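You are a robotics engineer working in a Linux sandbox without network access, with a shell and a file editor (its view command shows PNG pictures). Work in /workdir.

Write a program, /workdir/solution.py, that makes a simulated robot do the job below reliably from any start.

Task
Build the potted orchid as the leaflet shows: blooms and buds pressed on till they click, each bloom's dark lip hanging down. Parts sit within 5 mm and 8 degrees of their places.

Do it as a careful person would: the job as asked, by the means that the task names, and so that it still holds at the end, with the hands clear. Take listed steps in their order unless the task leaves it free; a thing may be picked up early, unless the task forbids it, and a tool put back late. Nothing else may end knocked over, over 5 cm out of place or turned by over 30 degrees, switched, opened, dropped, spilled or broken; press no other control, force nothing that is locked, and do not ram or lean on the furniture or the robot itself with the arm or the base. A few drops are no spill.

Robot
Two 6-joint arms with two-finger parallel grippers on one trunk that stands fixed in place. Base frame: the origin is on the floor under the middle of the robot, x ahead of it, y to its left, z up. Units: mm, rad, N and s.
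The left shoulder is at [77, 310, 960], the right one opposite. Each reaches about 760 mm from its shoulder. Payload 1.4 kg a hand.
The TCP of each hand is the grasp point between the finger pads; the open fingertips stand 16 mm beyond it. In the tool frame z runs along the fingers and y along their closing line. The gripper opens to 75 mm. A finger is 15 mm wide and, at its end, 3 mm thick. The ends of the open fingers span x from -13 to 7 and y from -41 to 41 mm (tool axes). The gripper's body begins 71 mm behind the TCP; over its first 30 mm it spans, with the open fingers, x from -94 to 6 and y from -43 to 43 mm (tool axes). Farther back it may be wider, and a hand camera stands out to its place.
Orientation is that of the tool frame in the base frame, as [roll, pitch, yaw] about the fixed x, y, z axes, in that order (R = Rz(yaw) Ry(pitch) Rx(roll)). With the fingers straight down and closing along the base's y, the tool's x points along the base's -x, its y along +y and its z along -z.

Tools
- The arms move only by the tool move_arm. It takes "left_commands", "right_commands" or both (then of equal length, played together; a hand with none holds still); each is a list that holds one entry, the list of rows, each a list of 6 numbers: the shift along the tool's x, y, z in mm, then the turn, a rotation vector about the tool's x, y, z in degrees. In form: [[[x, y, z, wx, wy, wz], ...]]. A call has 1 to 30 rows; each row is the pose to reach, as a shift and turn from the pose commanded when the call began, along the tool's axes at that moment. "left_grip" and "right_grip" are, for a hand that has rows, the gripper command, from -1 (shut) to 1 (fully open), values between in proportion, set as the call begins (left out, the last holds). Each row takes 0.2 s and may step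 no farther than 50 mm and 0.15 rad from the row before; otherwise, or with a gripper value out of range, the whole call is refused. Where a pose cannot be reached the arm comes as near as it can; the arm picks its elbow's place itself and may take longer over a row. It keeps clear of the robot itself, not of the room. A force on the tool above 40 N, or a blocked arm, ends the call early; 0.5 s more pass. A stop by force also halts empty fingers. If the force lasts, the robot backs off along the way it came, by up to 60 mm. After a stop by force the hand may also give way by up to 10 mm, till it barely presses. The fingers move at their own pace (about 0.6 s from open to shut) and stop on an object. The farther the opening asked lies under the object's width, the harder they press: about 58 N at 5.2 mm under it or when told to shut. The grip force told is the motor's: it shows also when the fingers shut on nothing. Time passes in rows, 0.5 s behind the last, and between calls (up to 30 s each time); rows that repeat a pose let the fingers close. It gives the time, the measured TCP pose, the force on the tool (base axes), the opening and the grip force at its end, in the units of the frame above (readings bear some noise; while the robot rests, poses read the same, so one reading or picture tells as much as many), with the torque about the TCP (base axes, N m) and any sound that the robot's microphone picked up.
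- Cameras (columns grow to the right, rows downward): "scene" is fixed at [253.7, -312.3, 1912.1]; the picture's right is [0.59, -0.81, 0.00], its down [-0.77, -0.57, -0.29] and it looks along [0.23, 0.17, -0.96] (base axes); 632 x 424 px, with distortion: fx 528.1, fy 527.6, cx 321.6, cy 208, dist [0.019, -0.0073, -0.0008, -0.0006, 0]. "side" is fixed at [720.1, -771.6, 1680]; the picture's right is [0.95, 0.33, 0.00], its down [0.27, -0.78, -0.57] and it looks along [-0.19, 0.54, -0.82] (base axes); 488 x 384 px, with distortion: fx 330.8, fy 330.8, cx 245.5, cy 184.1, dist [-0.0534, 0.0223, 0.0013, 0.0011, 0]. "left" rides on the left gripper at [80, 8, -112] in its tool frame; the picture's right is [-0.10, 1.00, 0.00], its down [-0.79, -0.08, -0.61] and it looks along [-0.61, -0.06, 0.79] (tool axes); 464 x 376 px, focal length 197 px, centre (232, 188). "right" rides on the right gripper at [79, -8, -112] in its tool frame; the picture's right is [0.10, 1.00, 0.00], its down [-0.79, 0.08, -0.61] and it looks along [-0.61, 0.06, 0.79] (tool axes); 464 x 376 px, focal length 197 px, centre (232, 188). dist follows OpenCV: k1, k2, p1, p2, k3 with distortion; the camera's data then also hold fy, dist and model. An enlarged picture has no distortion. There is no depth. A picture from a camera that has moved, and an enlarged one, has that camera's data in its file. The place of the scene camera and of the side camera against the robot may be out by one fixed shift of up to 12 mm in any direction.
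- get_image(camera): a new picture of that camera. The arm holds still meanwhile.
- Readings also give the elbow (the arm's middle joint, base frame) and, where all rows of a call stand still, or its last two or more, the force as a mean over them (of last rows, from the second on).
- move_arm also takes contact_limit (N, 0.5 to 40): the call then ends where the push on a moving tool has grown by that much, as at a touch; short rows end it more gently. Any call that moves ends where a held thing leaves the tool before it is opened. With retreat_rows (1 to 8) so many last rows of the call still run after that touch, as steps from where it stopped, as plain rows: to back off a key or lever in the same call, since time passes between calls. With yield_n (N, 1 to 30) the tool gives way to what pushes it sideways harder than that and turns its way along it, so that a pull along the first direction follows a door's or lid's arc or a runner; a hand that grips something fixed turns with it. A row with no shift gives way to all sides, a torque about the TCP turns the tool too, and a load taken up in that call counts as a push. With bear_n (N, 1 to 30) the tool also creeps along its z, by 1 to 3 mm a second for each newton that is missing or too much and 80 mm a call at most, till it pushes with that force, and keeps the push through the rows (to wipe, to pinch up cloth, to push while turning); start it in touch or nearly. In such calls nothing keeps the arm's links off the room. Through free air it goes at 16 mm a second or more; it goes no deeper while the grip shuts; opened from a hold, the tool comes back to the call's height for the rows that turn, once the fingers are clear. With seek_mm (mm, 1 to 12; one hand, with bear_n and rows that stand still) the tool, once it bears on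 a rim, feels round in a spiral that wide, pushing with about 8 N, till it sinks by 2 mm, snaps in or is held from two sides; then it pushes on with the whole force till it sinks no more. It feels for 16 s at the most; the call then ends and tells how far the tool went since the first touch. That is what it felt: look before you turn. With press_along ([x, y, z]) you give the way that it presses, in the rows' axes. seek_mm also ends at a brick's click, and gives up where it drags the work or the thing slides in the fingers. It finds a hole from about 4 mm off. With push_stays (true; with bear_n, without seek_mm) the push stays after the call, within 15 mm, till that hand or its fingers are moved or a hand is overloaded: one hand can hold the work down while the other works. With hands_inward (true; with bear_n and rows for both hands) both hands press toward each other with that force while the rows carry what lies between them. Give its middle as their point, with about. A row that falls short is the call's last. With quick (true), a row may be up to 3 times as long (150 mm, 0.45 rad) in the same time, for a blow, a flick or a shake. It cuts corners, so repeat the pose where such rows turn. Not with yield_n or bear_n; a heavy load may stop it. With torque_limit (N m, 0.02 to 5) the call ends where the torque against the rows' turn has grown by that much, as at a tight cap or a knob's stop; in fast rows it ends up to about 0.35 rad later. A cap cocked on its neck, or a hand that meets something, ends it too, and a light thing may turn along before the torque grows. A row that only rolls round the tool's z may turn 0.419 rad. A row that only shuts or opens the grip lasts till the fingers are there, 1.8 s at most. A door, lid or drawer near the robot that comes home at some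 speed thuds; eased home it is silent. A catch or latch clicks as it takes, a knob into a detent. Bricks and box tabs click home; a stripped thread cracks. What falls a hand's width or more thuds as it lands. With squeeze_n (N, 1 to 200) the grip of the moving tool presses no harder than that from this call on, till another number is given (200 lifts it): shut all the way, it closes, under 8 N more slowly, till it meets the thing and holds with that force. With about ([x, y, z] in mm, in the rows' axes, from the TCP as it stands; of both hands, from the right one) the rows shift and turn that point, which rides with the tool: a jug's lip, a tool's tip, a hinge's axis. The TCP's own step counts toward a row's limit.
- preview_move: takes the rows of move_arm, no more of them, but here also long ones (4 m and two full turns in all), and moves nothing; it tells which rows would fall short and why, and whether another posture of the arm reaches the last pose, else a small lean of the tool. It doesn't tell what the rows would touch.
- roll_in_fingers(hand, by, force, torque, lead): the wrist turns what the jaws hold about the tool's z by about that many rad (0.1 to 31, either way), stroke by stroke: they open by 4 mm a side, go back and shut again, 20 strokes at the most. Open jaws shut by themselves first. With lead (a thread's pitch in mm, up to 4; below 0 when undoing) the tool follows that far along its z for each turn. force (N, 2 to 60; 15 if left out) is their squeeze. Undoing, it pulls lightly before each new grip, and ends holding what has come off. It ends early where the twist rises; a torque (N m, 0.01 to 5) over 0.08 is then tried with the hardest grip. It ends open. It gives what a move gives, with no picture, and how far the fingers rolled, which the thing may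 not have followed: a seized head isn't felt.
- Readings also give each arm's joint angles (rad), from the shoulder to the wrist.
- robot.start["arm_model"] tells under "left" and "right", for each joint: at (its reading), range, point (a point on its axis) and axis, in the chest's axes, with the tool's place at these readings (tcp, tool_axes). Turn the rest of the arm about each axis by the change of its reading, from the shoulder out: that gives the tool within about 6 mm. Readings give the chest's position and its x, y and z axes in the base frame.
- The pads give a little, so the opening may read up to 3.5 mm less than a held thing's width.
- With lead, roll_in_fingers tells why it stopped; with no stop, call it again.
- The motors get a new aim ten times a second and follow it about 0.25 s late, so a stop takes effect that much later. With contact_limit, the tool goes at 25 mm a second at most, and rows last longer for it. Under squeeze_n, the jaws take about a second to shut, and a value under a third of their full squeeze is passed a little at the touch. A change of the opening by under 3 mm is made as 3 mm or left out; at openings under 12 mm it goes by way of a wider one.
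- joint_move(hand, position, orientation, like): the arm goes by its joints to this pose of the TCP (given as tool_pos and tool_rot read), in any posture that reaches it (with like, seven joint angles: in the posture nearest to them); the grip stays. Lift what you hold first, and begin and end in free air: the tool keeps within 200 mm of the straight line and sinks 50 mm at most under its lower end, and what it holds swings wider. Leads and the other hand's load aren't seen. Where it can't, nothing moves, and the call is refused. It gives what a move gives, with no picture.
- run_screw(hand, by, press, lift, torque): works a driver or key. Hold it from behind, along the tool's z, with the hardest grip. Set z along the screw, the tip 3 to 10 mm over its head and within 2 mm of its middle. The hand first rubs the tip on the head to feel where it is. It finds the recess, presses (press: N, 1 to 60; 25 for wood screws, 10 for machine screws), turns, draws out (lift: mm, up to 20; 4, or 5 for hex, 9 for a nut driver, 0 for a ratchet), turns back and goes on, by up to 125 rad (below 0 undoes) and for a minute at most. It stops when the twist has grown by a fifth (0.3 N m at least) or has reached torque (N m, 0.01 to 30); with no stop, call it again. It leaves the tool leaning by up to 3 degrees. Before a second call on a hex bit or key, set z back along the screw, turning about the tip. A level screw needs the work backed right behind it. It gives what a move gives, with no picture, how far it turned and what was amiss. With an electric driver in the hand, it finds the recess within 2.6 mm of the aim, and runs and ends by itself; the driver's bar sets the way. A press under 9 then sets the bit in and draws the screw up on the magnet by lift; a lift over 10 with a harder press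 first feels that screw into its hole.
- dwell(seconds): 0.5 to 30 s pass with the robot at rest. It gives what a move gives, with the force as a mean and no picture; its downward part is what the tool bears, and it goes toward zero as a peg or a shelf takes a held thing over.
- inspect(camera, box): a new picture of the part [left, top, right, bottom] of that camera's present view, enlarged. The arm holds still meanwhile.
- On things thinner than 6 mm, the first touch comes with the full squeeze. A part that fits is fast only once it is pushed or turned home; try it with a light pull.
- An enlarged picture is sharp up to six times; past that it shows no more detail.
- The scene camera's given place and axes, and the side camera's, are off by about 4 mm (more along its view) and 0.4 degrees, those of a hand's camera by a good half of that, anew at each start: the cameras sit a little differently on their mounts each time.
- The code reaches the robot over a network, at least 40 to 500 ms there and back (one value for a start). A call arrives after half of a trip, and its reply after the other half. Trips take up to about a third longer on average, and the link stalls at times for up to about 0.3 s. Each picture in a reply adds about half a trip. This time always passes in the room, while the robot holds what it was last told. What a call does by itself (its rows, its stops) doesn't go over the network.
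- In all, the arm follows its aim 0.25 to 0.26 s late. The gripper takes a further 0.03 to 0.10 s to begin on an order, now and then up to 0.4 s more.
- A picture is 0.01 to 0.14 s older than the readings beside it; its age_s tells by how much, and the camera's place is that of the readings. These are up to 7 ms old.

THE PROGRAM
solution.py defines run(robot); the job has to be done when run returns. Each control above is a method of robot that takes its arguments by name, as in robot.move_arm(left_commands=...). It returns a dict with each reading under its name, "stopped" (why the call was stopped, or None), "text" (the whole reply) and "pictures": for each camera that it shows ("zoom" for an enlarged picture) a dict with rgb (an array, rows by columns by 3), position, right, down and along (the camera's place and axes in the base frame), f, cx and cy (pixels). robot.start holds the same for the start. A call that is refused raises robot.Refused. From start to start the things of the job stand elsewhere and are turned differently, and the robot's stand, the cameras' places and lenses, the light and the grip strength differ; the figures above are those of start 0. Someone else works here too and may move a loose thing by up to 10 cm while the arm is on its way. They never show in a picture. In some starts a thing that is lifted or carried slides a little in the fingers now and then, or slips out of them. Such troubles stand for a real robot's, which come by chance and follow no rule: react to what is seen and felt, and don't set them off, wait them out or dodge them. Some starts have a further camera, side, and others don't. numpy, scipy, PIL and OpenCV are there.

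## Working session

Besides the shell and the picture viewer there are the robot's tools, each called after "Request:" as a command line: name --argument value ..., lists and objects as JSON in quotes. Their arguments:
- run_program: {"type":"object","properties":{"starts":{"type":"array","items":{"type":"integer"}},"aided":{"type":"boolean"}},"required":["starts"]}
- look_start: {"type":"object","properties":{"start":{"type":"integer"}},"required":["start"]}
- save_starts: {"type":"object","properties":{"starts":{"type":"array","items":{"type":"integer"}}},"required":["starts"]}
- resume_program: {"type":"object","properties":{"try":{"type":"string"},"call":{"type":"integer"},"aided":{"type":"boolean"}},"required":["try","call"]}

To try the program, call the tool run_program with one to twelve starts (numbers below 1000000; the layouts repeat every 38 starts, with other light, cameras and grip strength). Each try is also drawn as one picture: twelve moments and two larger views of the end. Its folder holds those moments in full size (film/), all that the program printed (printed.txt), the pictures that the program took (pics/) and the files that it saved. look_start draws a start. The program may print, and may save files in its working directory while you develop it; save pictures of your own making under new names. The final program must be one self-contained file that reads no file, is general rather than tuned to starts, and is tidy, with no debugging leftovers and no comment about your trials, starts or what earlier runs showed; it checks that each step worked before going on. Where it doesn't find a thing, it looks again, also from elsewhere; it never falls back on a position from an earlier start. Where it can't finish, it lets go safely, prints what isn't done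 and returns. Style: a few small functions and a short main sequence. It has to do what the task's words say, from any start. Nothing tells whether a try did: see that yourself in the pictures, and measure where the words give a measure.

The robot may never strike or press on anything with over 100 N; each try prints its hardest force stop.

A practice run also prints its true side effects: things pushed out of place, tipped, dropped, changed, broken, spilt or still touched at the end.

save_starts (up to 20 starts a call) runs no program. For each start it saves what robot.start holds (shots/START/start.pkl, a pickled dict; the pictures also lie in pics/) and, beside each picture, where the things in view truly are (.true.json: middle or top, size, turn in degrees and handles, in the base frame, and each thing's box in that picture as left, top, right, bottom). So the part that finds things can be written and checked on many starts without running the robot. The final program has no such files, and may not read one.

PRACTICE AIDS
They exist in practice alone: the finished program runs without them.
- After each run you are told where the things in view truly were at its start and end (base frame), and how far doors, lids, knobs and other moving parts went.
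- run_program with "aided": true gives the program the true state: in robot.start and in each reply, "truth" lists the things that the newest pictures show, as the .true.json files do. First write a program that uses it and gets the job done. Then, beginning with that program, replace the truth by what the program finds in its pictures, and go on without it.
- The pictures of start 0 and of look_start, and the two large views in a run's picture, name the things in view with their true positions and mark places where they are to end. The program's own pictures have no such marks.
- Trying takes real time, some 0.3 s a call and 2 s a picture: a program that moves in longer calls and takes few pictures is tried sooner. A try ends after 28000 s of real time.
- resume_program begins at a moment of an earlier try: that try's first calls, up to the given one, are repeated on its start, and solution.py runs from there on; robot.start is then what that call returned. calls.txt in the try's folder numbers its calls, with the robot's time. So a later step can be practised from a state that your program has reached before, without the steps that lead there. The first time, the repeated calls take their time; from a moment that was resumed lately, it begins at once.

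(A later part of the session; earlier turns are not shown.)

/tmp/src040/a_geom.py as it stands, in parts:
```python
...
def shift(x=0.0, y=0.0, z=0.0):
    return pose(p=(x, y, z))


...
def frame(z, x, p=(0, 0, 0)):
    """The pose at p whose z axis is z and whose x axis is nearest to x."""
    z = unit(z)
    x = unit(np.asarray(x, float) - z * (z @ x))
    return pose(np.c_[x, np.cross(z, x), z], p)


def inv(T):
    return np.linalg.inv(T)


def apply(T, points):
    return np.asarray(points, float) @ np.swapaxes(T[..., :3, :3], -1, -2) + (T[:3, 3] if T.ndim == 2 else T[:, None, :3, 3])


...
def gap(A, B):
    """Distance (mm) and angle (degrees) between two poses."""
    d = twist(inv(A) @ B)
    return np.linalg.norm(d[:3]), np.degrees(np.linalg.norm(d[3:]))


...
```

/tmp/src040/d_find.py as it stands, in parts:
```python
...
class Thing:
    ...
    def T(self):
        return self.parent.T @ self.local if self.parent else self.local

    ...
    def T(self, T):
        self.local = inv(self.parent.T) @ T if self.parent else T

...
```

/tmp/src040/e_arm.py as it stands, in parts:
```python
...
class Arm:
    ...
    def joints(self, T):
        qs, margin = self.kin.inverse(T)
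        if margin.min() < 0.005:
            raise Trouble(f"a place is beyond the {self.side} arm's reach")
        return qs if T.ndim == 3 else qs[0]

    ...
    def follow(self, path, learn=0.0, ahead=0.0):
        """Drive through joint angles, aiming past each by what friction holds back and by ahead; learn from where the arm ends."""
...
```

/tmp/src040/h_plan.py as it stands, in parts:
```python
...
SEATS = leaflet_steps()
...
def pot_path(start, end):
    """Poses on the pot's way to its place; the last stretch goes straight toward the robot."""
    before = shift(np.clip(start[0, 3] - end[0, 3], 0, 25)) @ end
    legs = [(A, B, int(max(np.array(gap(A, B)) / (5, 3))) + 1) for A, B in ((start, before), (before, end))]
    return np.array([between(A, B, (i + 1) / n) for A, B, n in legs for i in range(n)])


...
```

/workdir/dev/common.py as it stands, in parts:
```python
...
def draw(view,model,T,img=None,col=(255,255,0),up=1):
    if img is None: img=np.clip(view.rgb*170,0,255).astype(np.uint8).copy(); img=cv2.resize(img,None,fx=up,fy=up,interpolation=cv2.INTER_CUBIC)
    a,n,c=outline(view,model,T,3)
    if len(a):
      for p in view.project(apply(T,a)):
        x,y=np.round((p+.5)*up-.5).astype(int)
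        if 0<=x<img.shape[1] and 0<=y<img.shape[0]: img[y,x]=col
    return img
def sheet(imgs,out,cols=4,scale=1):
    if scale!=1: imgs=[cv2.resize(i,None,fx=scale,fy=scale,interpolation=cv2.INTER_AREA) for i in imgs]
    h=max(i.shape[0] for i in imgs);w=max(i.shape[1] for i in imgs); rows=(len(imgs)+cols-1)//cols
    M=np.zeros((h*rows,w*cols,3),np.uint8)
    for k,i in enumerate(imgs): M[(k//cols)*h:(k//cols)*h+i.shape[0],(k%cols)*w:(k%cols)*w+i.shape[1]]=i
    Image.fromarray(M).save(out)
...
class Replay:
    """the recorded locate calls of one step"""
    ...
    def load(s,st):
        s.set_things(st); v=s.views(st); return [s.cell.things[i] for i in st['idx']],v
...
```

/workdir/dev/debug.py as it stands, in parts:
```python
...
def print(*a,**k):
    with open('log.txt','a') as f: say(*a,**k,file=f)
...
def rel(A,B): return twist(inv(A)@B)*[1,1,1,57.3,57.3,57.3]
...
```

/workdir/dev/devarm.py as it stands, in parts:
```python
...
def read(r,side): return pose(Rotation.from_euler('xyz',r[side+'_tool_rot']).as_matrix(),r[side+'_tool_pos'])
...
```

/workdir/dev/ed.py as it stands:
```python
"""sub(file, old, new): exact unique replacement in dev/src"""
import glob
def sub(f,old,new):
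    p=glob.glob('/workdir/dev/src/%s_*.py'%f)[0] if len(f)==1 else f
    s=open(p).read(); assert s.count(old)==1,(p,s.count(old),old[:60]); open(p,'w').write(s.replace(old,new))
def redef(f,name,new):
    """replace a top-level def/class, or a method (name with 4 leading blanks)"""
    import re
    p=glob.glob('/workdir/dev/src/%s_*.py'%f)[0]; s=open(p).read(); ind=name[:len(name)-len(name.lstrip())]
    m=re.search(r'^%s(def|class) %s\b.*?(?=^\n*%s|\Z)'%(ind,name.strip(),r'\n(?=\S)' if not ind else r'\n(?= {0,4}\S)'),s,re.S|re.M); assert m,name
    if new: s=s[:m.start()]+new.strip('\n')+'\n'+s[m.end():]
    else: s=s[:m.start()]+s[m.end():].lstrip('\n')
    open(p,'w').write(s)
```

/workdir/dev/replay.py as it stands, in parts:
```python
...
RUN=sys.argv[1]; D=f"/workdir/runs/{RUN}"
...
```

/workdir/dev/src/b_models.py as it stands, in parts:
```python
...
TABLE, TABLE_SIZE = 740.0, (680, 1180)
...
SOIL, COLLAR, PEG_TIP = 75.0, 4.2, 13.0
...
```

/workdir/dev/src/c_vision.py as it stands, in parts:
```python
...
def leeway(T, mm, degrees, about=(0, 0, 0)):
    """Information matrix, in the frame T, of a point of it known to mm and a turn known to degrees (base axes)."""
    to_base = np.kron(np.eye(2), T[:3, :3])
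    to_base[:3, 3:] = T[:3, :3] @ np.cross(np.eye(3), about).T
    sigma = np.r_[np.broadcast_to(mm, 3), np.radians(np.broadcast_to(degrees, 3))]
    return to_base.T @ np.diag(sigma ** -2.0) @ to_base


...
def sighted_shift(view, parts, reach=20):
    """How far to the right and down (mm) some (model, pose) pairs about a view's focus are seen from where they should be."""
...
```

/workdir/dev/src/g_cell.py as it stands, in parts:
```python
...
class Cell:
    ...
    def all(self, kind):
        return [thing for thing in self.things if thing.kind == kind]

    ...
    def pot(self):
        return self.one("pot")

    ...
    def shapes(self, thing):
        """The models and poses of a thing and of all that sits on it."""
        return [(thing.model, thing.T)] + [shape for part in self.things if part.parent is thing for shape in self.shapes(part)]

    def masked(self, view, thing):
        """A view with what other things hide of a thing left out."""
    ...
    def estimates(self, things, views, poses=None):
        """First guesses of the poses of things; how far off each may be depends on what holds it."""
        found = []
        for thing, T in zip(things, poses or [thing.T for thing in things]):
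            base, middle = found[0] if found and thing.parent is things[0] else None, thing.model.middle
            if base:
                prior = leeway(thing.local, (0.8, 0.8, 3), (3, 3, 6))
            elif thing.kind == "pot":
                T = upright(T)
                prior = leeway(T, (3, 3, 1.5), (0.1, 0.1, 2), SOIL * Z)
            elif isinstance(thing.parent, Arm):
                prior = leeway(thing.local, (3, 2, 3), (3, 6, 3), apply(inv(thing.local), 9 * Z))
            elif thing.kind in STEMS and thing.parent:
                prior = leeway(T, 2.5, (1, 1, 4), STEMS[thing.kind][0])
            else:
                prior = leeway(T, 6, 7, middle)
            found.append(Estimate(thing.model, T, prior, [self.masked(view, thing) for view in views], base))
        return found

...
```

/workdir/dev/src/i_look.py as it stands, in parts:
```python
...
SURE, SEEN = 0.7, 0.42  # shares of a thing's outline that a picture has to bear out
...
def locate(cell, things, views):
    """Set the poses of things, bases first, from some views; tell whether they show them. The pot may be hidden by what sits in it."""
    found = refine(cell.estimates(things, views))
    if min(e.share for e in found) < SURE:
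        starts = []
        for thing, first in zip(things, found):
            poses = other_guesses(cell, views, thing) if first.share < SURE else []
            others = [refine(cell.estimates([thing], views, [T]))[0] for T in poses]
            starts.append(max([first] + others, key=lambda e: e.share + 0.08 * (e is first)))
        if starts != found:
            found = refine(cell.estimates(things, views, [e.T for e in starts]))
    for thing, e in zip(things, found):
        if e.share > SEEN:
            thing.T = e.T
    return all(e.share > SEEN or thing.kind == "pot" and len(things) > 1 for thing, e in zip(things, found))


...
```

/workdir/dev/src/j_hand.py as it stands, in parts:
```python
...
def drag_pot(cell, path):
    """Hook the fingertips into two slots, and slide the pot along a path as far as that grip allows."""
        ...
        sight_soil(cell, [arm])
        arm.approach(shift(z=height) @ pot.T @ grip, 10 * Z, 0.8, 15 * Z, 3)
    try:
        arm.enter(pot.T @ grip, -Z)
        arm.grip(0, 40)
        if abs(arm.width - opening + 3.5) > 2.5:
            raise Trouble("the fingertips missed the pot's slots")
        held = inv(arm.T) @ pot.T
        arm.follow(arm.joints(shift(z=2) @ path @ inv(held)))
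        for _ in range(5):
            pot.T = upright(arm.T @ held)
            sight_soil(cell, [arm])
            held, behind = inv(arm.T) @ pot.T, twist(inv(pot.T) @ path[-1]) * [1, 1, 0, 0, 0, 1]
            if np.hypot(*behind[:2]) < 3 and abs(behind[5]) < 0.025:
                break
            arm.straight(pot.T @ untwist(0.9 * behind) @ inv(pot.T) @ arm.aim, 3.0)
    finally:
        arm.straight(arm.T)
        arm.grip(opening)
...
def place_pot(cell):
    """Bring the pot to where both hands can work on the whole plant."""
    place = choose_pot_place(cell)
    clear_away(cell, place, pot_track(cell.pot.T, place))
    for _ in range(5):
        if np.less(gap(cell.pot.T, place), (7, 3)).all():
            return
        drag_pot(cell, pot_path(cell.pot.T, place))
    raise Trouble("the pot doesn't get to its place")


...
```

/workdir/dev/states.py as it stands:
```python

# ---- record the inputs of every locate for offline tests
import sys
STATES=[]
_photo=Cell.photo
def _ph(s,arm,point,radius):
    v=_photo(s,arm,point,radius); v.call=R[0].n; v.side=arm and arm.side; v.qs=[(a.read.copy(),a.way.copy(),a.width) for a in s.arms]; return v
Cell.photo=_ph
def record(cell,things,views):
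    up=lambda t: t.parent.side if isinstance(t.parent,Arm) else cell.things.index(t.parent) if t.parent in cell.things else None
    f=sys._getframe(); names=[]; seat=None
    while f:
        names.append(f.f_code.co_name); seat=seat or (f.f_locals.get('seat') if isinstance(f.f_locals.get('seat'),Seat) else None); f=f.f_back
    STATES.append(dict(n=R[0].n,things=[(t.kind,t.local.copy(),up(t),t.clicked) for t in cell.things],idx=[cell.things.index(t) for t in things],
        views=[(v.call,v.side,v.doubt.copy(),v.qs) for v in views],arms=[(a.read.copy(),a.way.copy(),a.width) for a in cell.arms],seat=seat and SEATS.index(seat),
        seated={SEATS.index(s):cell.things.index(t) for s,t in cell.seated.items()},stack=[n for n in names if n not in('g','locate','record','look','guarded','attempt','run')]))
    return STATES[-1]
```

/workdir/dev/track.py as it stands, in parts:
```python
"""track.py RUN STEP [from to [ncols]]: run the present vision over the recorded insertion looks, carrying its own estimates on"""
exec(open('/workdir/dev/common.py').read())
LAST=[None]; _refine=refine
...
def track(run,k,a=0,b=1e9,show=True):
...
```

View /tmp/m.png

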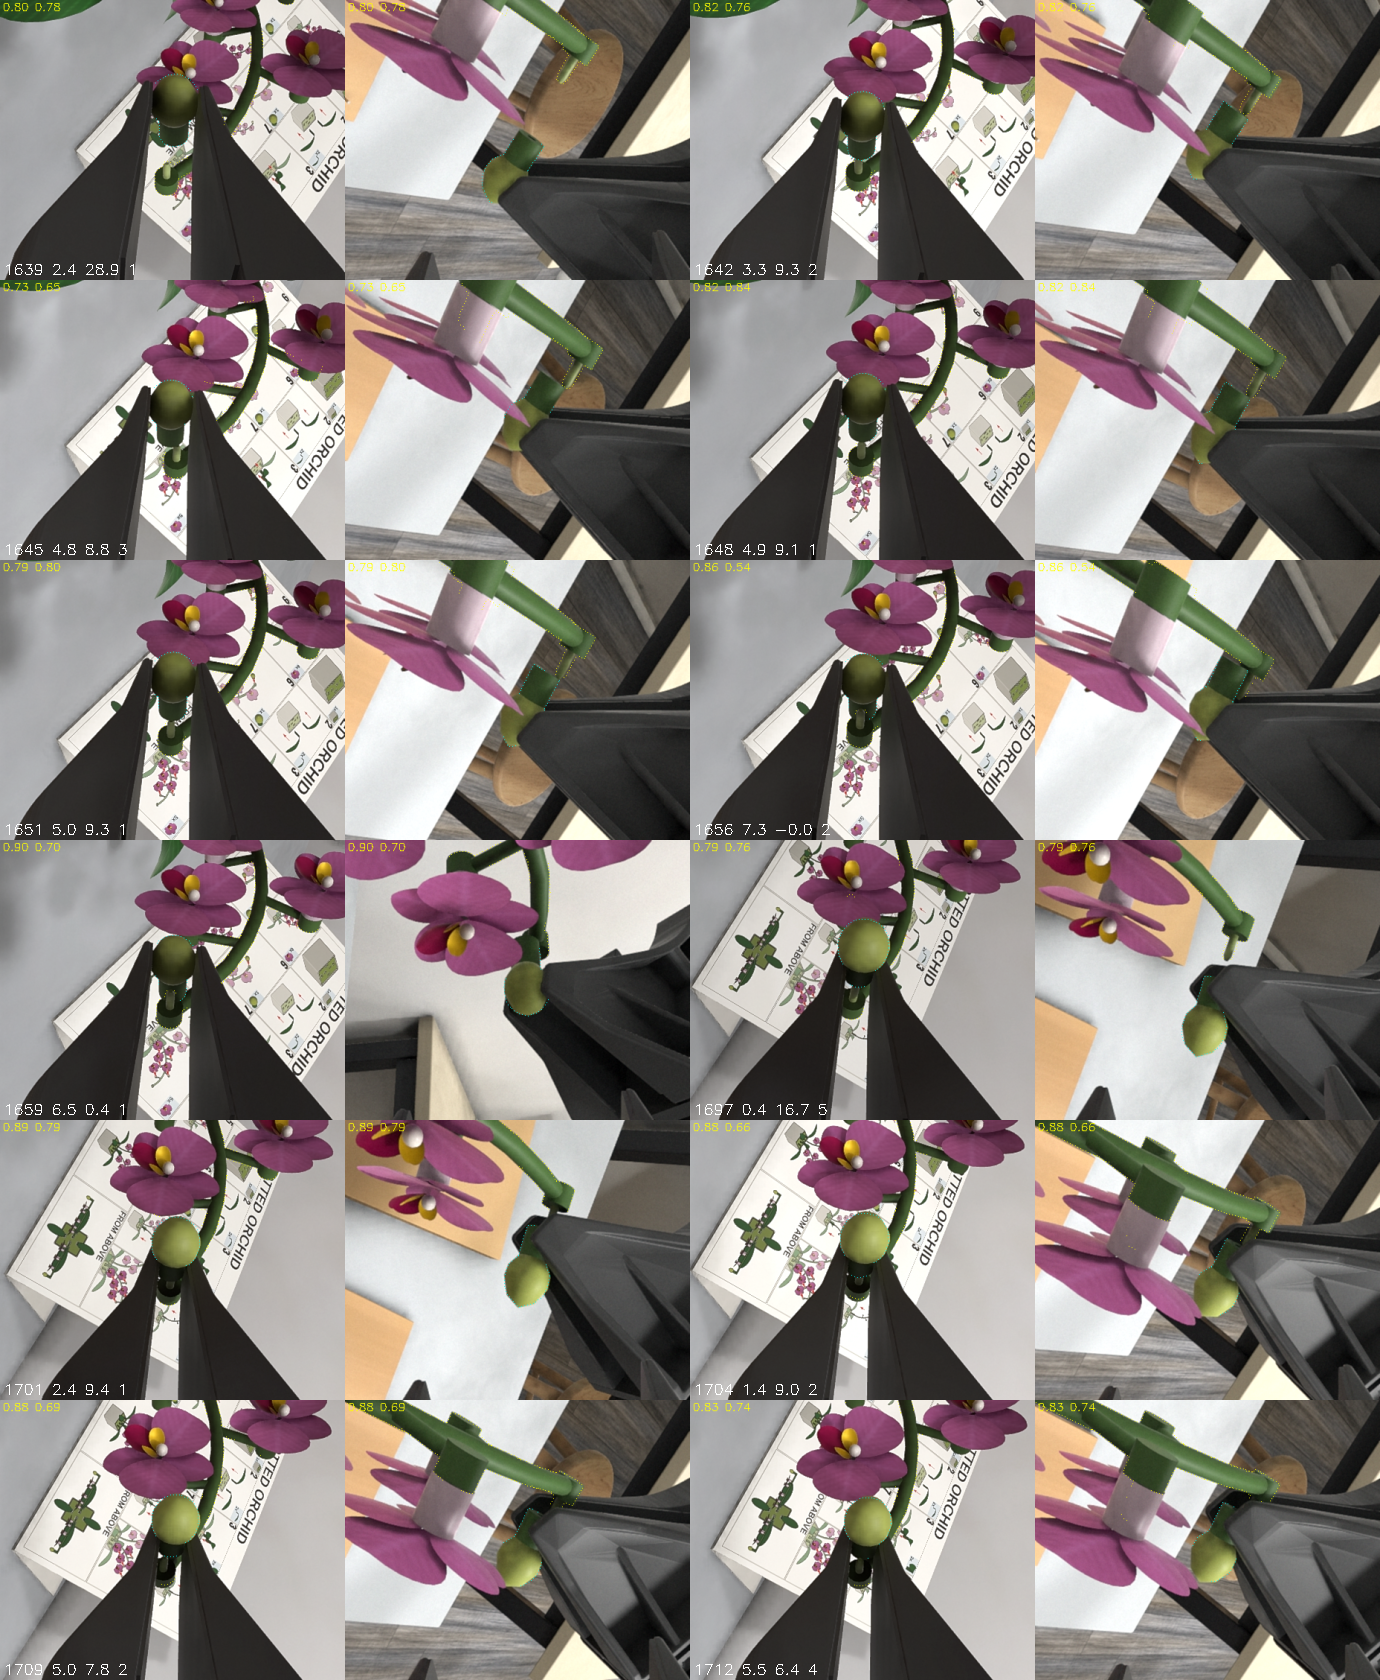

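```bash
cd /workdir/dev; export OMP_NUM_THREADS=1 OPENBLAS_NUM_THREADS=1; grep ^040 /tmp/rp12.txt | tail -22; python track.py all 040
```

```text
040_start12 0 142 267 32 end
040_start12 1 267 319 10 end
040_start12 2 319 365 10 end
040_start12 3 365 513 35 end
040_start12 4 513 603 20 end
040_start12 12 978 1048 16 end
040_start12 5 603 660 10 end
040_start12 6 660 714 10 end
040_start12 13 1048 1109 11 end
040_start1 0 159 201 9 end
040_start1 1 201 249 0 end
040_start1 0 7 ok old 6 new 7 mean shares [0.47 0.61] low [0.12 0.49]
040_start10 11 47 ok old 45 new 47 mean shares [0.79 0.69] low [0.73 0.57]
040_start10 17 44 ok old 42 new 42 mean shares [0.83 0.86] low [0.83 0.81]
040_start12 0 27 ok old 27 new 27 mean shares [0.86 0.79] low [0.82 0.74]
040_start12 1 5 ok old 5 new 5 mean shares [0.85 0.66] low [0.84 0.61]
040_start12 2 8 ok old 6 new 6 mean shares [0.88 0.54] low [0.87 0.42]
040_start12 3 30 ok old 30 new 30 mean shares [0.8  0.58] low [0.76 0.54]
040_start12 4 15 ok old 15 new 15 mean shares [0.85 0.66] low [0.82 0.62]
040_start12 5 8 ok old 7 new 8 mean shares [0.77 0.75] low [0.62 0.76]
040_start12 6 8 ok old 8 new 8 mean shares [0.84 0.79] low [0.81 0.75]
040_start12 11 15 ok old 15 new 15 mean shares [0.77 0.73] low [0.72 0.66]
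040_start12 12 11 ok old 11 new 11 mean shares [0.78 0.8 ] low [0.73 0.78]
040_start12 13 6 ok old 6 new 6 mean shares [0.89 0.85] low [0.79 0.8 ]
040_start12 17 8 ok old 6 new 6 mean shares [0.68 0.78] low [0.35 0.71]
040_start12 18 81 ok old 59 new 71 mean shares [0.8  0.67] low [0.72 0.55]
040_start3 11 6 ok old 6 new 6 mean shares [0.83 0.71] low [0.8  0.65]
040_start3 18 7 ok old 6 new 6 mean shares [0.73 0.68] low [0.55 0.63]
```

```bash
cd /workdir/dev; export OMP_NUM_THREADS=1 OPENBLAS_NUM_THREADS=1; tail -5 /tmp/rp12.txt; python track.py 040_start12 17;  python track.py 040_start12 2; python track.py 040_start10 17 | grep -B1 -A1 "new 0"; python track.py 040_start12 18 | grep "new 0"; python track.py 040_start1 0
```

```text
040_start10 1 175 229 11 end
build_step: a short leaf isn't where it was
build_step: a short leaf isn't where it was
040_start10 2 229 371 24 end
040_start10 3 371 485 26 end
1346 sight_held old 1 new 1 | short 0.83 68/94 143/154 | bloom 0.71 121/172 24/26 | off 3.2 29.6 1.2 0.2s
1351 sight_held old 1 new 1 | short 0.84 63/82 159/177 | bloom 0.83 142/164 21/26 | off 2.2 12.3 1.0 0.2s
1356 sight_held old 1 new 1 | short 0.82 58/75 144/164 | bloom 0.82 138/164 23/26 | off 1.3 11.8 0.5 0.2s
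1359 sight_held old 1 new 1 | short 0.80 63/85 151/177 | bloom 0.86 145/162 20/24 | off 1.2 8.5 1.4 0.2s
1362 sight_held old 1 new 1 | short 0.81 65/86 131/150 | bloom 0.87 142/157 19/22 | off 0.6 2.8 0.5 0.1s
1365 pinch      old 0 new 0 | short 0.25 43/168 | bloom 0.60 80/128 | off 0.5 4.3 0.7 1.0s
1376 check_seat old 0 new 0 | short 0.33 54/56 31/195 | bloom 0.72 157/169 93/171 | off 0.9 3.3 1.8 0.6s
1379 check_seat old 1 new 1 | short 0.75 87/110 | bloom 0.82 128/150 | off 0.7 0.7 0.1 0.1s
339 sight_held old 0 new 0 | pot 0.91 118/121 10/14 | short 0.39 32/49 72/214 | off 3.0 41.7 0.8 0.6s
342 sight_held old 1 new 1 | pot 0.92 125/128 95/105 | short 0.49 30/49 59/128 | off 1.7 39.7 2.4 0.5s
346 sight_held old 1 new 1 | pot 0.92 121/125 90/99 | short 0.48 30/47 60/133 | off 1.9 26.3 0.7 0.5s
349 sight_held old 0 new 0 | pot 0.91 107/110 87/98 | short 0.41 18/37 49/119 | off 0.7 18.2 0.6 0.5s
352 sight_held old 1 new 1 | pot 0.87 107/109 24/36 | short 0.61 24/35 104/170 | off 0.6 17.2 2.1 0.5s
356 sight_held old 1 new 1 | pot 0.87 105/107 24/35 | short 0.65 12/32 120/165 | off 1.1 12.3 2.8 0.5s
360 sight_held old 1 new 1 | pot 0.78 78/81 9/25 | short 0.68 12/19 97/135 | off 2.9 -1.8 1.6 0.6s
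365 check_seat old 1 new 1 | pot 0.89 101/103 25/32 | short 0.59 32/76 101/145 | off 0.3 0.0 2.5 0.2s
2002 sight_held old 1 new 1 | short 0.83 43/46 174/211 | bloom 0.86 137/151 31/38 | off 0.5 2.6 1.9 0.2s
2005 pinch      old 0 new 0 | short 0.29 58/194 | bloom 0.64 72/106 | off 1.5 3.0 2.1 1.0s
2016 check_seat old 0 new 0 | short 0.18 9/70 35/175 | bloom 0.52 150/161 5/130 | off 5.6 13.8 6.9 1.3s
2018 check_seat old 1 new 1 | short 0.83 139/161 | bloom 0.94 127/129 | off 0.5 0.3 3.1 0.3s
1552 pinch      old 0 new 0 | short 0.72 113/150 | bud 0.00 0/9 | off 14.1 -1.5 14.5 0.4s
1580 pinch      old 0 new 0 | short 0.84 100/113 | bud 0.20 3/9 | off 17.3 -22.0 39.8 0.2s
1604 check_seat old 0 new 0 | short 0.45 53/111 | bud 0.09 5/51 | off 21.5 -33.8 43.7 0.3s
1606 check_seat old 0 new 0 | short 0.69 121/170 | bud 0.20 6/24 | off 21.5 -33.8 43.7 0.3s
1608 check_seat old 0 new 0 | short 0.90 121/129 | bud 0.13 4/25 | off 21.5 -33.8 43.7 0.3s
1818 sight_held old 1 new 0 | short 0.59 0/45 108/133 | bud 0.39 3/35 23/26 | off 7.5 9.4 30.0 0.9s
1825 check_seat old 0 new 0 | short 0.57 0/58 95/104 | bud 0.08 7/45 0/34 | off 0.0 7.0 5.2 0.6s
1827 check_seat old 0 new 0 | short 0.86 82/89 | bud 0.02 1/58 | off 0.0 7.0 5.2 0.1s
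1829 check_seat old 0 new 0 | short 0.92 93/95 | bud 0.22 13/53 | off 0.0 7.0 5.2 0.3s
1831 check_seat old 0 new 0 | short 0.66 42/58 | bud 0.31 8/20 | off 0.0 7.0 5.2 0.3s
178 sight_held old 1 new 1 | pot 0.12 6/91 18/99 | long  0.78 42/54 78/94 | off 4.3 39.9 5.1 0.3s
182 sight_held old 1 new 1 | pot 0.12 0/48 18/90 | long  0.50 44/52 83/195 | off 1.6 18.0 0.9 0.6s
185 sight_held old 1 new 1 | pot 0.15 1/40 19/91 | long  0.49 38/54 91/204 | off 1.8 13.7 1.2 0.6s
189 sight_held old 0 new 1 | pot 0.20 17/81 | long  0.47 22/43 80/169 | off 3.2 5.4 16.0 0.7s
192 sight_held old 1 new 1 | pot 0.90 85/88 | long  0.60 28/29 67/124 | off 4.9 1.5 2.7 0.6s
196 sight_held old 1 new 1 | pot 0.84 70/77 | long  0.73 96/125 | off 5.9 -6.6 5.5 0.1s
201 check_seat old 1 new 1 | pot 0.94 101/102 | long  0.69 17/76 134/136 | off 0.1 0.6 2.7 0.2s
```

View /tmp/m.png

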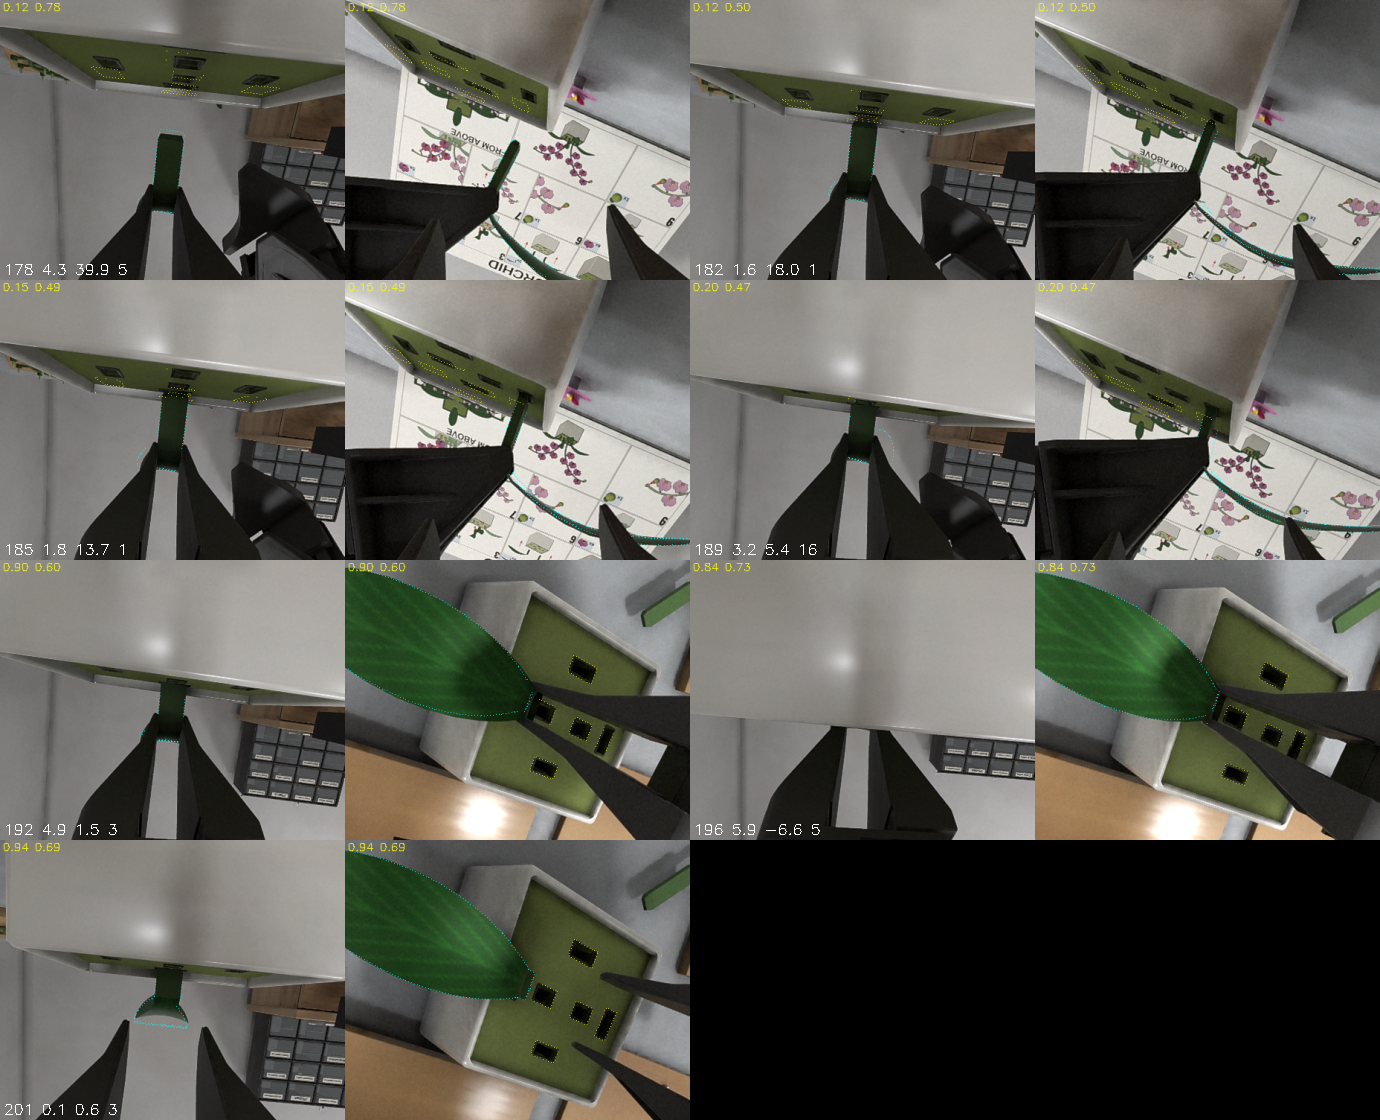

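```bash
cd /workdir/dev; export OMP_NUM_THREADS=1 OPENBLAS_NUM_THREADS=1; tail -12 /tmp/rp12.txt; pgrep -af replay.py | head -3; cat > /tmp/v4.py <<'EOF'
import sys; sys.argv=['x']; __name__='m'
exec(open('/workdir/dev/track.py').read())
ims=track('040_start12',17,1360,1380)[0]+track('040_start10',17,2000,2020)[0]
sheet(ims,'/tmp/m.png',2)
EOF
python /tmp/v4.py
```

```text
build_step: the short spike doesn't go in
040_start10 12 1096 1466 101 end
040_start10 7 642 688 8 end
040_start10 13 1466 1529 11 end
040_start3 0 120 168 11 end
040_start3 1 168 202 7 end
040_start3 2 202 266 15 end
040_start3 3 266 333 15 end
040_start3 4 333 385 11 end
040_start3 12 726 794 14 end
040_start3 8 534 578 8 end
040_start3 14 861 922 11 end
1362 sight_held old 1 new 1 | short 0.81 70/90 132/154 | bloom 0.88 143/158 19/21 | off 0.4 2.7 0.6 0.2s
1365 pinch      old 0 new 0 | short 0.25 44/171 | bloom 0.61 82/128 | off 0.7 3.8 0.8 0.9s
1376 check_seat old 0 new 0 | short 0.33 54/56 31/195 | bloom 0.72 157/169 93/171 | off 0.9 3.3 1.8 0.5s
1379 check_seat old 1 new 1 | short 0.75 87/110 | bloom 0.82 128/150 | off 0.7 0.7 0.1 0.1s
2002 sight_held old 1 new 1 | short 0.83 42/45 177/212 | bloom 0.86 138/152 31/38 | off 0.5 2.6 1.8 0.1s
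2005 pinch      old 0 new 0 | short 0.29 59/198 | bloom 0.64 72/107 | off 1.4 3.1 2.0 0.9s
2016 check_seat old 0 new 0 | short 0.18 9/70 35/175 | bloom 0.52 150/161 5/130 | off 5.6 13.8 6.9 1.1s
2018 check_seat old 1 new 1 | short 0.83 139/161 | bloom 0.94 127/129 | off 0.5 0.3 3.1 0.3s
```

View /tmp/m.png

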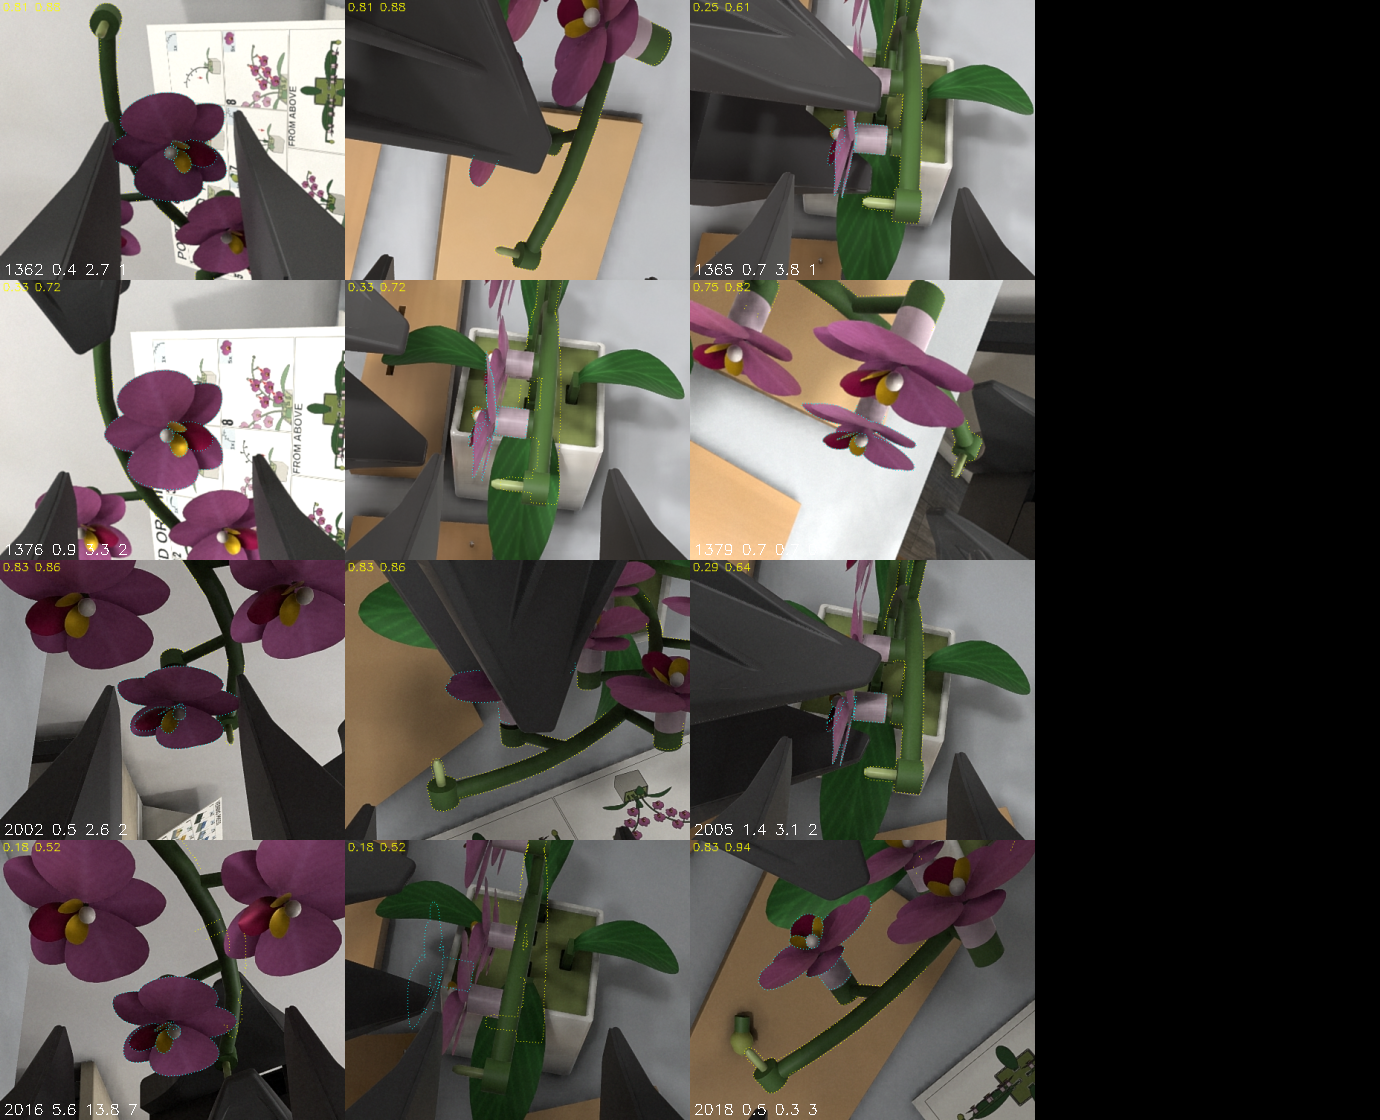

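```bash
cd /workdir/dev; export OMP_NUM_THREADS=1 OPENBLAS_NUM_THREADS=1
cat > /tmp/e2.py <<'EOF'
import sys; sys.path.insert(0,'/workdir/dev')
from ed import *
redef('d','upright','''
def upright(T, give=0.0):
    """The pot's pose set straight, with the soil over the same spot, and on the table but for some give."""
    x, y, z = apply(T, SOIL * Z)
    return frame(Z, T[:3, 0], (x, y, np.clip(z - SOIL, TABLE - give, TABLE + give)))
''')
sub('g','''                T = upright(T)
                prior = leeway(T, (3, 3, 1.5), (0.1, 0.1, 2), SOIL * Z)''','''                T = upright(T, 7)
                prior = leeway(T, (3, 3, 2), (0.1, 0.1, 2), SOIL * Z)''')
sub('j','''        arm.follow(arm.joints(shift(z=2) @ path @ inv(held)))
        for _ in range(5):
            pot.T = upright(arm.T @ held)''','''        arm.follow(arm.joints(shift(z=pot.T[2, 3] - TABLE + 2) @ path @ inv(held)))
        for _ in range(5):
            pot.T = upright(arm.T @ held, 7)''')
sub('j','''        if np.less(gap(cell.pot.T, place), (7, 3)).all():
            return
        drag_pot(cell, pot_path(cell.pot.T, place))''','''        if np.less(gap(upright(cell.pot.T), place), (7, 3)).all():
            return
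        drag_pot(cell, pot_path(upright(cell.pot.T), place))''')
sub('i','''        if e.share > SEEN:
            thing.T = e.T''','''        if any(part.share > SEEN for part in found if e in (part, part.base)):
            thing.T = e.T''')
EOF
python /tmp/e2.py; python track.py 040_start1 0; python track.py 040_start10 12 | awk 'NR%2==1' | cut -c1-130
```

```text
178 sight_held old 1 new 1 | pot 0.75 40/63 63/68 | long  0.71 34/55 79/99 | off 3.4 45.4 6.2 0.4s
182 sight_held old 1 new 1 | pot 0.79 59/82 76/83 | long  0.48 32/55 92/199 | off 0.7 22.8 1.2 0.6s
185 sight_held old 1 new 1 | pot 0.85 58/71 78/83 | long  0.44 34/59 88/215 | off 0.4 18.5 2.1 0.5s
189 sight_held old 0 new 1 | pot 0.86 73/79 | long  0.49 25/46 84/171 | off 2.1 11.2 15.5 0.6s
192 sight_held old 1 new 1 | pot 0.70 27/65 84/87 | long  0.52 35/43 57/127 | off 4.7 4.0 1.1 0.6s
196 sight_held old 1 new 1 | pot 0.88 81/86 | long  0.86 115/127 | off 0.8 -1.4 1.3 0.1s
201 check_seat old 1 new 1 | pot 0.93 100/102 | long  0.70 21/79 134/137 | off 0.1 0.4 2.7 0.2s
1116 sight_held old 1 new 1 | pot 0.36 4/22 16/27 | short 0.89 94/107 63/63 | off 3.4 55.8 2.5 0.5s
1123 sight_held old 1 new 1 | pot 0.29 10/19 5/27 | short 0.85 72/84 51/55 | off 4.8 34.9 1.3 0.4s
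1130 sight_held old 1 new 1 | pot 0.30 10/21 7/29 | short 0.83 79/95 59/65 | off 1.3 39.8 0.9 0.4s
1137 sight_held old 1 new 1 | pot 0.31 3/22 15/30 | short 0.82 79/100 55/57 | off 4.4 46.2 1.0 0.3s
1143 sight_held old 1 new 1 | pot 0.40 2/17 21/34 | short 0.81 75/95 58/63 | off 3.5 40.8 1.3 0.3s
1150 sight_held old 1 new 1 | pot 0.43 1/15 22/32 | short 0.69 63/99 34/36 | off 8.3 46.0 1.5 0.7s
1156 sight_held old 1 new 1 | pot 0.47 1/13 22/30 | short 0.69 58/84 13/13 | off 12.5 37.9 2.4 0.7s
1163 sight_held old 1 new 1 | pot 0.44 2/15 21/31 | short 0.77 70/94 40/43 | off 7.3 42.0 2.2 0.3s
1170 sight_held old 1 new 1 | pot 0.32 2/26 17/28 | short 0.76 74/101 34/36 | off 6.7 46.4 1.4 0.3s
1176 sight_held old 1 new 1 | pot 0.39 1/17 21/33 | short 0.79 72/93 27/27 | off 11.9 37.7 2.1 0.3s
1183 sight_held old 1 new 1 | pot 0.40 1/17 20/30 | short 0.76 73/97 31/34 | off 8.0 42.8 1.5 0.3s
1190 sight_held old 1 new 1 | pot 0.30 1/23 17/31 | short 0.76 75/100 30/32 | off 8.5 45.8 2.5 0.3s
1196 sight_held old 1 new 1 | pot 0.37 1/21 20/30 | short 0.73 65/92 34/37 | off 8.6 37.6 1.3 0.3s
1203 sight_held old 1 new 1 | pot 0.41 2/19 22/34 | short 0.75 70/96 32/34 | off 9.1 42.7 0.7 0.3s
1210 sight_held old 1 new 1 | pot 0.37 4/29 21/32 | short 0.77 72/97 30/30 | off 10.0 46.8 1.1 0.3s
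1216 sight_held old 1 new 1 | pot 0.40 1/16 20/30 | short 0.77 64/86 37/40 | off 9.4 37.6 1.4 0.3s
1223 sight_held old 1 new 1 | pot 0.41 2/21 22/31 | short 0.78 74/98 45/48 | off 8.3 41.8 0.5 0.3s
1229 sight_held old 1 new 1 | pot 0.29 14/18 4/39 | short 0.78 76/98 37/40 | off 7.4 41.8 0.5 0.4s
1236 sight_held old 1 new 1 | pot 0.40 6/28 18/26 | short 0.74 72/101 28/28 | off 10.3 45.9 1.2 0.3s
1279 sight_held old 1 new 1 | pot 0.31 8/17 7/26 | short 0.80 47/57 58/68 | off 1.4 39.4 0.5 0.3s
1286 sight_held old 1 new 1 | pot 0.34 2/21 15/23 | short 0.82 51/55 48/60 | off 3.1 44.7 0.9 0.4s
1292 sight_held old 1 new 1 | pot 0.34 5/13 8/19 | short 0.72 27/35 38/49 | off 3.5 35.1 1.8 0.4s
1299 sight_held old 1 new 1 | pot 0.35 5/28 15/23 | short 0.81 42/54 59/65 | off 2.1 38.0 0.6 0.4s
1306 sight_held old 1 new 1 | pot 0.28 1/22 14/25 | short 0.87 51/57 45/47 | off 4.3 45.1 1.2 0.4s
1312 sight_held old 1 new 1 | pot 0.33 4/25 13/20 | short 0.84 31/38 42/43 | off 5.5 34.5 1.6 0.4s
1319 sight_held old 1 new 1 | pot 0.42 5/26 18/23 | short 0.83 47/55 47/52 | off 2.4 38.3 0.5 0.4s
1326 sight_held old 1 new 1 | pot 0.43 2/17 19/26 | short 0.86 47/51 42/47 | off 7.7 46.1 1.5 0.3s
1332 sight_held old 1 new 1 | pot 0.56 20/35 20/30 | short 0.74 51/67 16/18 | off 17.4 37.2 2.5 0.3s
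1339 sight_held old 1 new 1 | pot 0.72 29/41 29/33 | short 0.76 53/70 40/47 | off 12.8 41.9 3.4 0.4s
1346 sight_held old 1 new 1 | pot 0.81 41/48 31/35 | short 0.72 49/71 38/43 | off 12.5 45.3 5.0 0.1s
1352 sight_held old 1 new 1 | pot 0.74 36/49 31/36 | short 0.80 54/66 45/52 | off 15.6 35.4 5.0 0.1s
1358 sight_held old 1 new 1 | pot 0.79 39/49 29/31 | short 0.76 49/65 32/35 | off 17.0 35.3 5.2 0.1s
1365 sight_held old 1 new 1 | pot 0.86 50/54 26/28 | short 0.78 54/72 51/57 | off 11.8 40.7 7.0 0.1s
1372 sight_held old 1 new 1 | pot 0.88 48/50 31/34 | short 0.78 51/69 42/44 | off 13.8 43.2 6.4 0.1s
1378 sight_held old 1 new 1 | pot 0.79 37/45 30/34 | short 0.78 49/63 38/42 | off 16.1 35.4 6.6 0.1s
1384 sight_held old 1 new 1 | pot 0.79 41/50 32/36 | short 0.68 41/65 31/35 | off 16.6 35.2 6.2 0.6s
1390 sight_held old 1 new 1 | pot 0.84 39/40 29/35 | short 0.85 57/66 42/45 | off 14.8 35.3 6.4 0.1s
1446 sight_held old 1 new 1 | pot 0.70 90/114 40/66 | short 0.69 132/196 97/131 | off 17.1 53.0 5.7 0.4s
1453 sight_held old 1 new 1 | pot 0.78 51/57 17/24 | short 0.71 138/193 102/138 | off 0.8 29.3 0.4 0.1s
1461 sight_held old 1 new 1 | pot 0.80 46/54 34/40 | short 0.68 112/177 141/188 | off 0.5 0.5 0.7 0.6s
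```

```bash
cd /workdir/dev; export OMP_NUM_THREADS=1 OPENBLAS_NUM_THREADS=1; cat > /tmp/v5.py <<'EOF'
exec(open('/workdir/dev/common.py').read())
rp=Replay('040_start10',12); cell=rp.cell; ims=[]
for st in rp.states:
    if st['n'] in (1116,1279):
        things,views=rp.load(st); print(st['n'],cell.pot.T[:3,3],[(t.kind,rel(SEATS[k].T,t.local).round(1)) for k,t in ((SEATS.index(s),t) for s,t in cell.seated.items()) if t.parent is cell.pot])
        for v in views:
            print(sighted_shift(v,cell.shapes(cell.pot)),sighted_shift(v,cell.shapes(cell.pot)[:1]),v.camera[:3,2])
            img=None
            for t,col in [(cell.pot,(255,255,0))]+[(t,(0,255,255)) for t in cell.things if t.parent is cell.pot]: img=draw(cell.masked(v,t),t.model,t.T,img,col,up=1.4) if img is not None else draw(cell.masked(v,t),t.model,t.T,None,col,up=1.4)
            ims.append(img)
sheet(ims,'/tmp/m.png',2)
EOF
python /tmp/v5.py
```

```text
1116 [451.47 -76.49 739.72] [('long leaf', array([-0.1, -0. , -1.8,  1. ,  1. ,  0.4])), ('long leaf', array([-0.1,  0.1,  0.1, -0.6,  2.1, -0.1])), ('short leaf', array([-0.4,  0.2,  1.4,  1.1,  2.3,  0.4])), ('short leaf', array([-0.4, -0.1,  1. , -0.3,  2.3,  0.1])), ('tall spike', array([-8.9, -0.2,  8. ,  0. , -5.4,  0.7]))]
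[-0.77  0.  ] [-19.24   6.93] [ 0.98 -0.01  0.19]
[-1.93  0.39] [ 2.7  17.38] [ 0.44 -0.88  0.2 ]
1279 [451.47 -76.49 739.72] [('long leaf', array([-0.1, -0. , -1.8,  1. ,  1. ,  0.4])), ('long leaf', array([-0.1,  0.1,  0.1, -0.6,  2.1, -0.1])), ('short leaf', array([-0.4,  0.2,  1.4,  1.1,  2.3,  0.4])), ('short leaf', array([-0.4, -0.1,  1. , -0.3,  2.3,  0.1])), ('tall spike', array([-8.9, -0.2,  8. ,  0. , -5.4,  0.7]))]
[-0.77 -3.85] [10.01 -6.93] [0.97 0.02 0.22]
[-3.08  0.  ] [ 6.15 20.  ] [ 0.43 -0.88  0.2 ]
```

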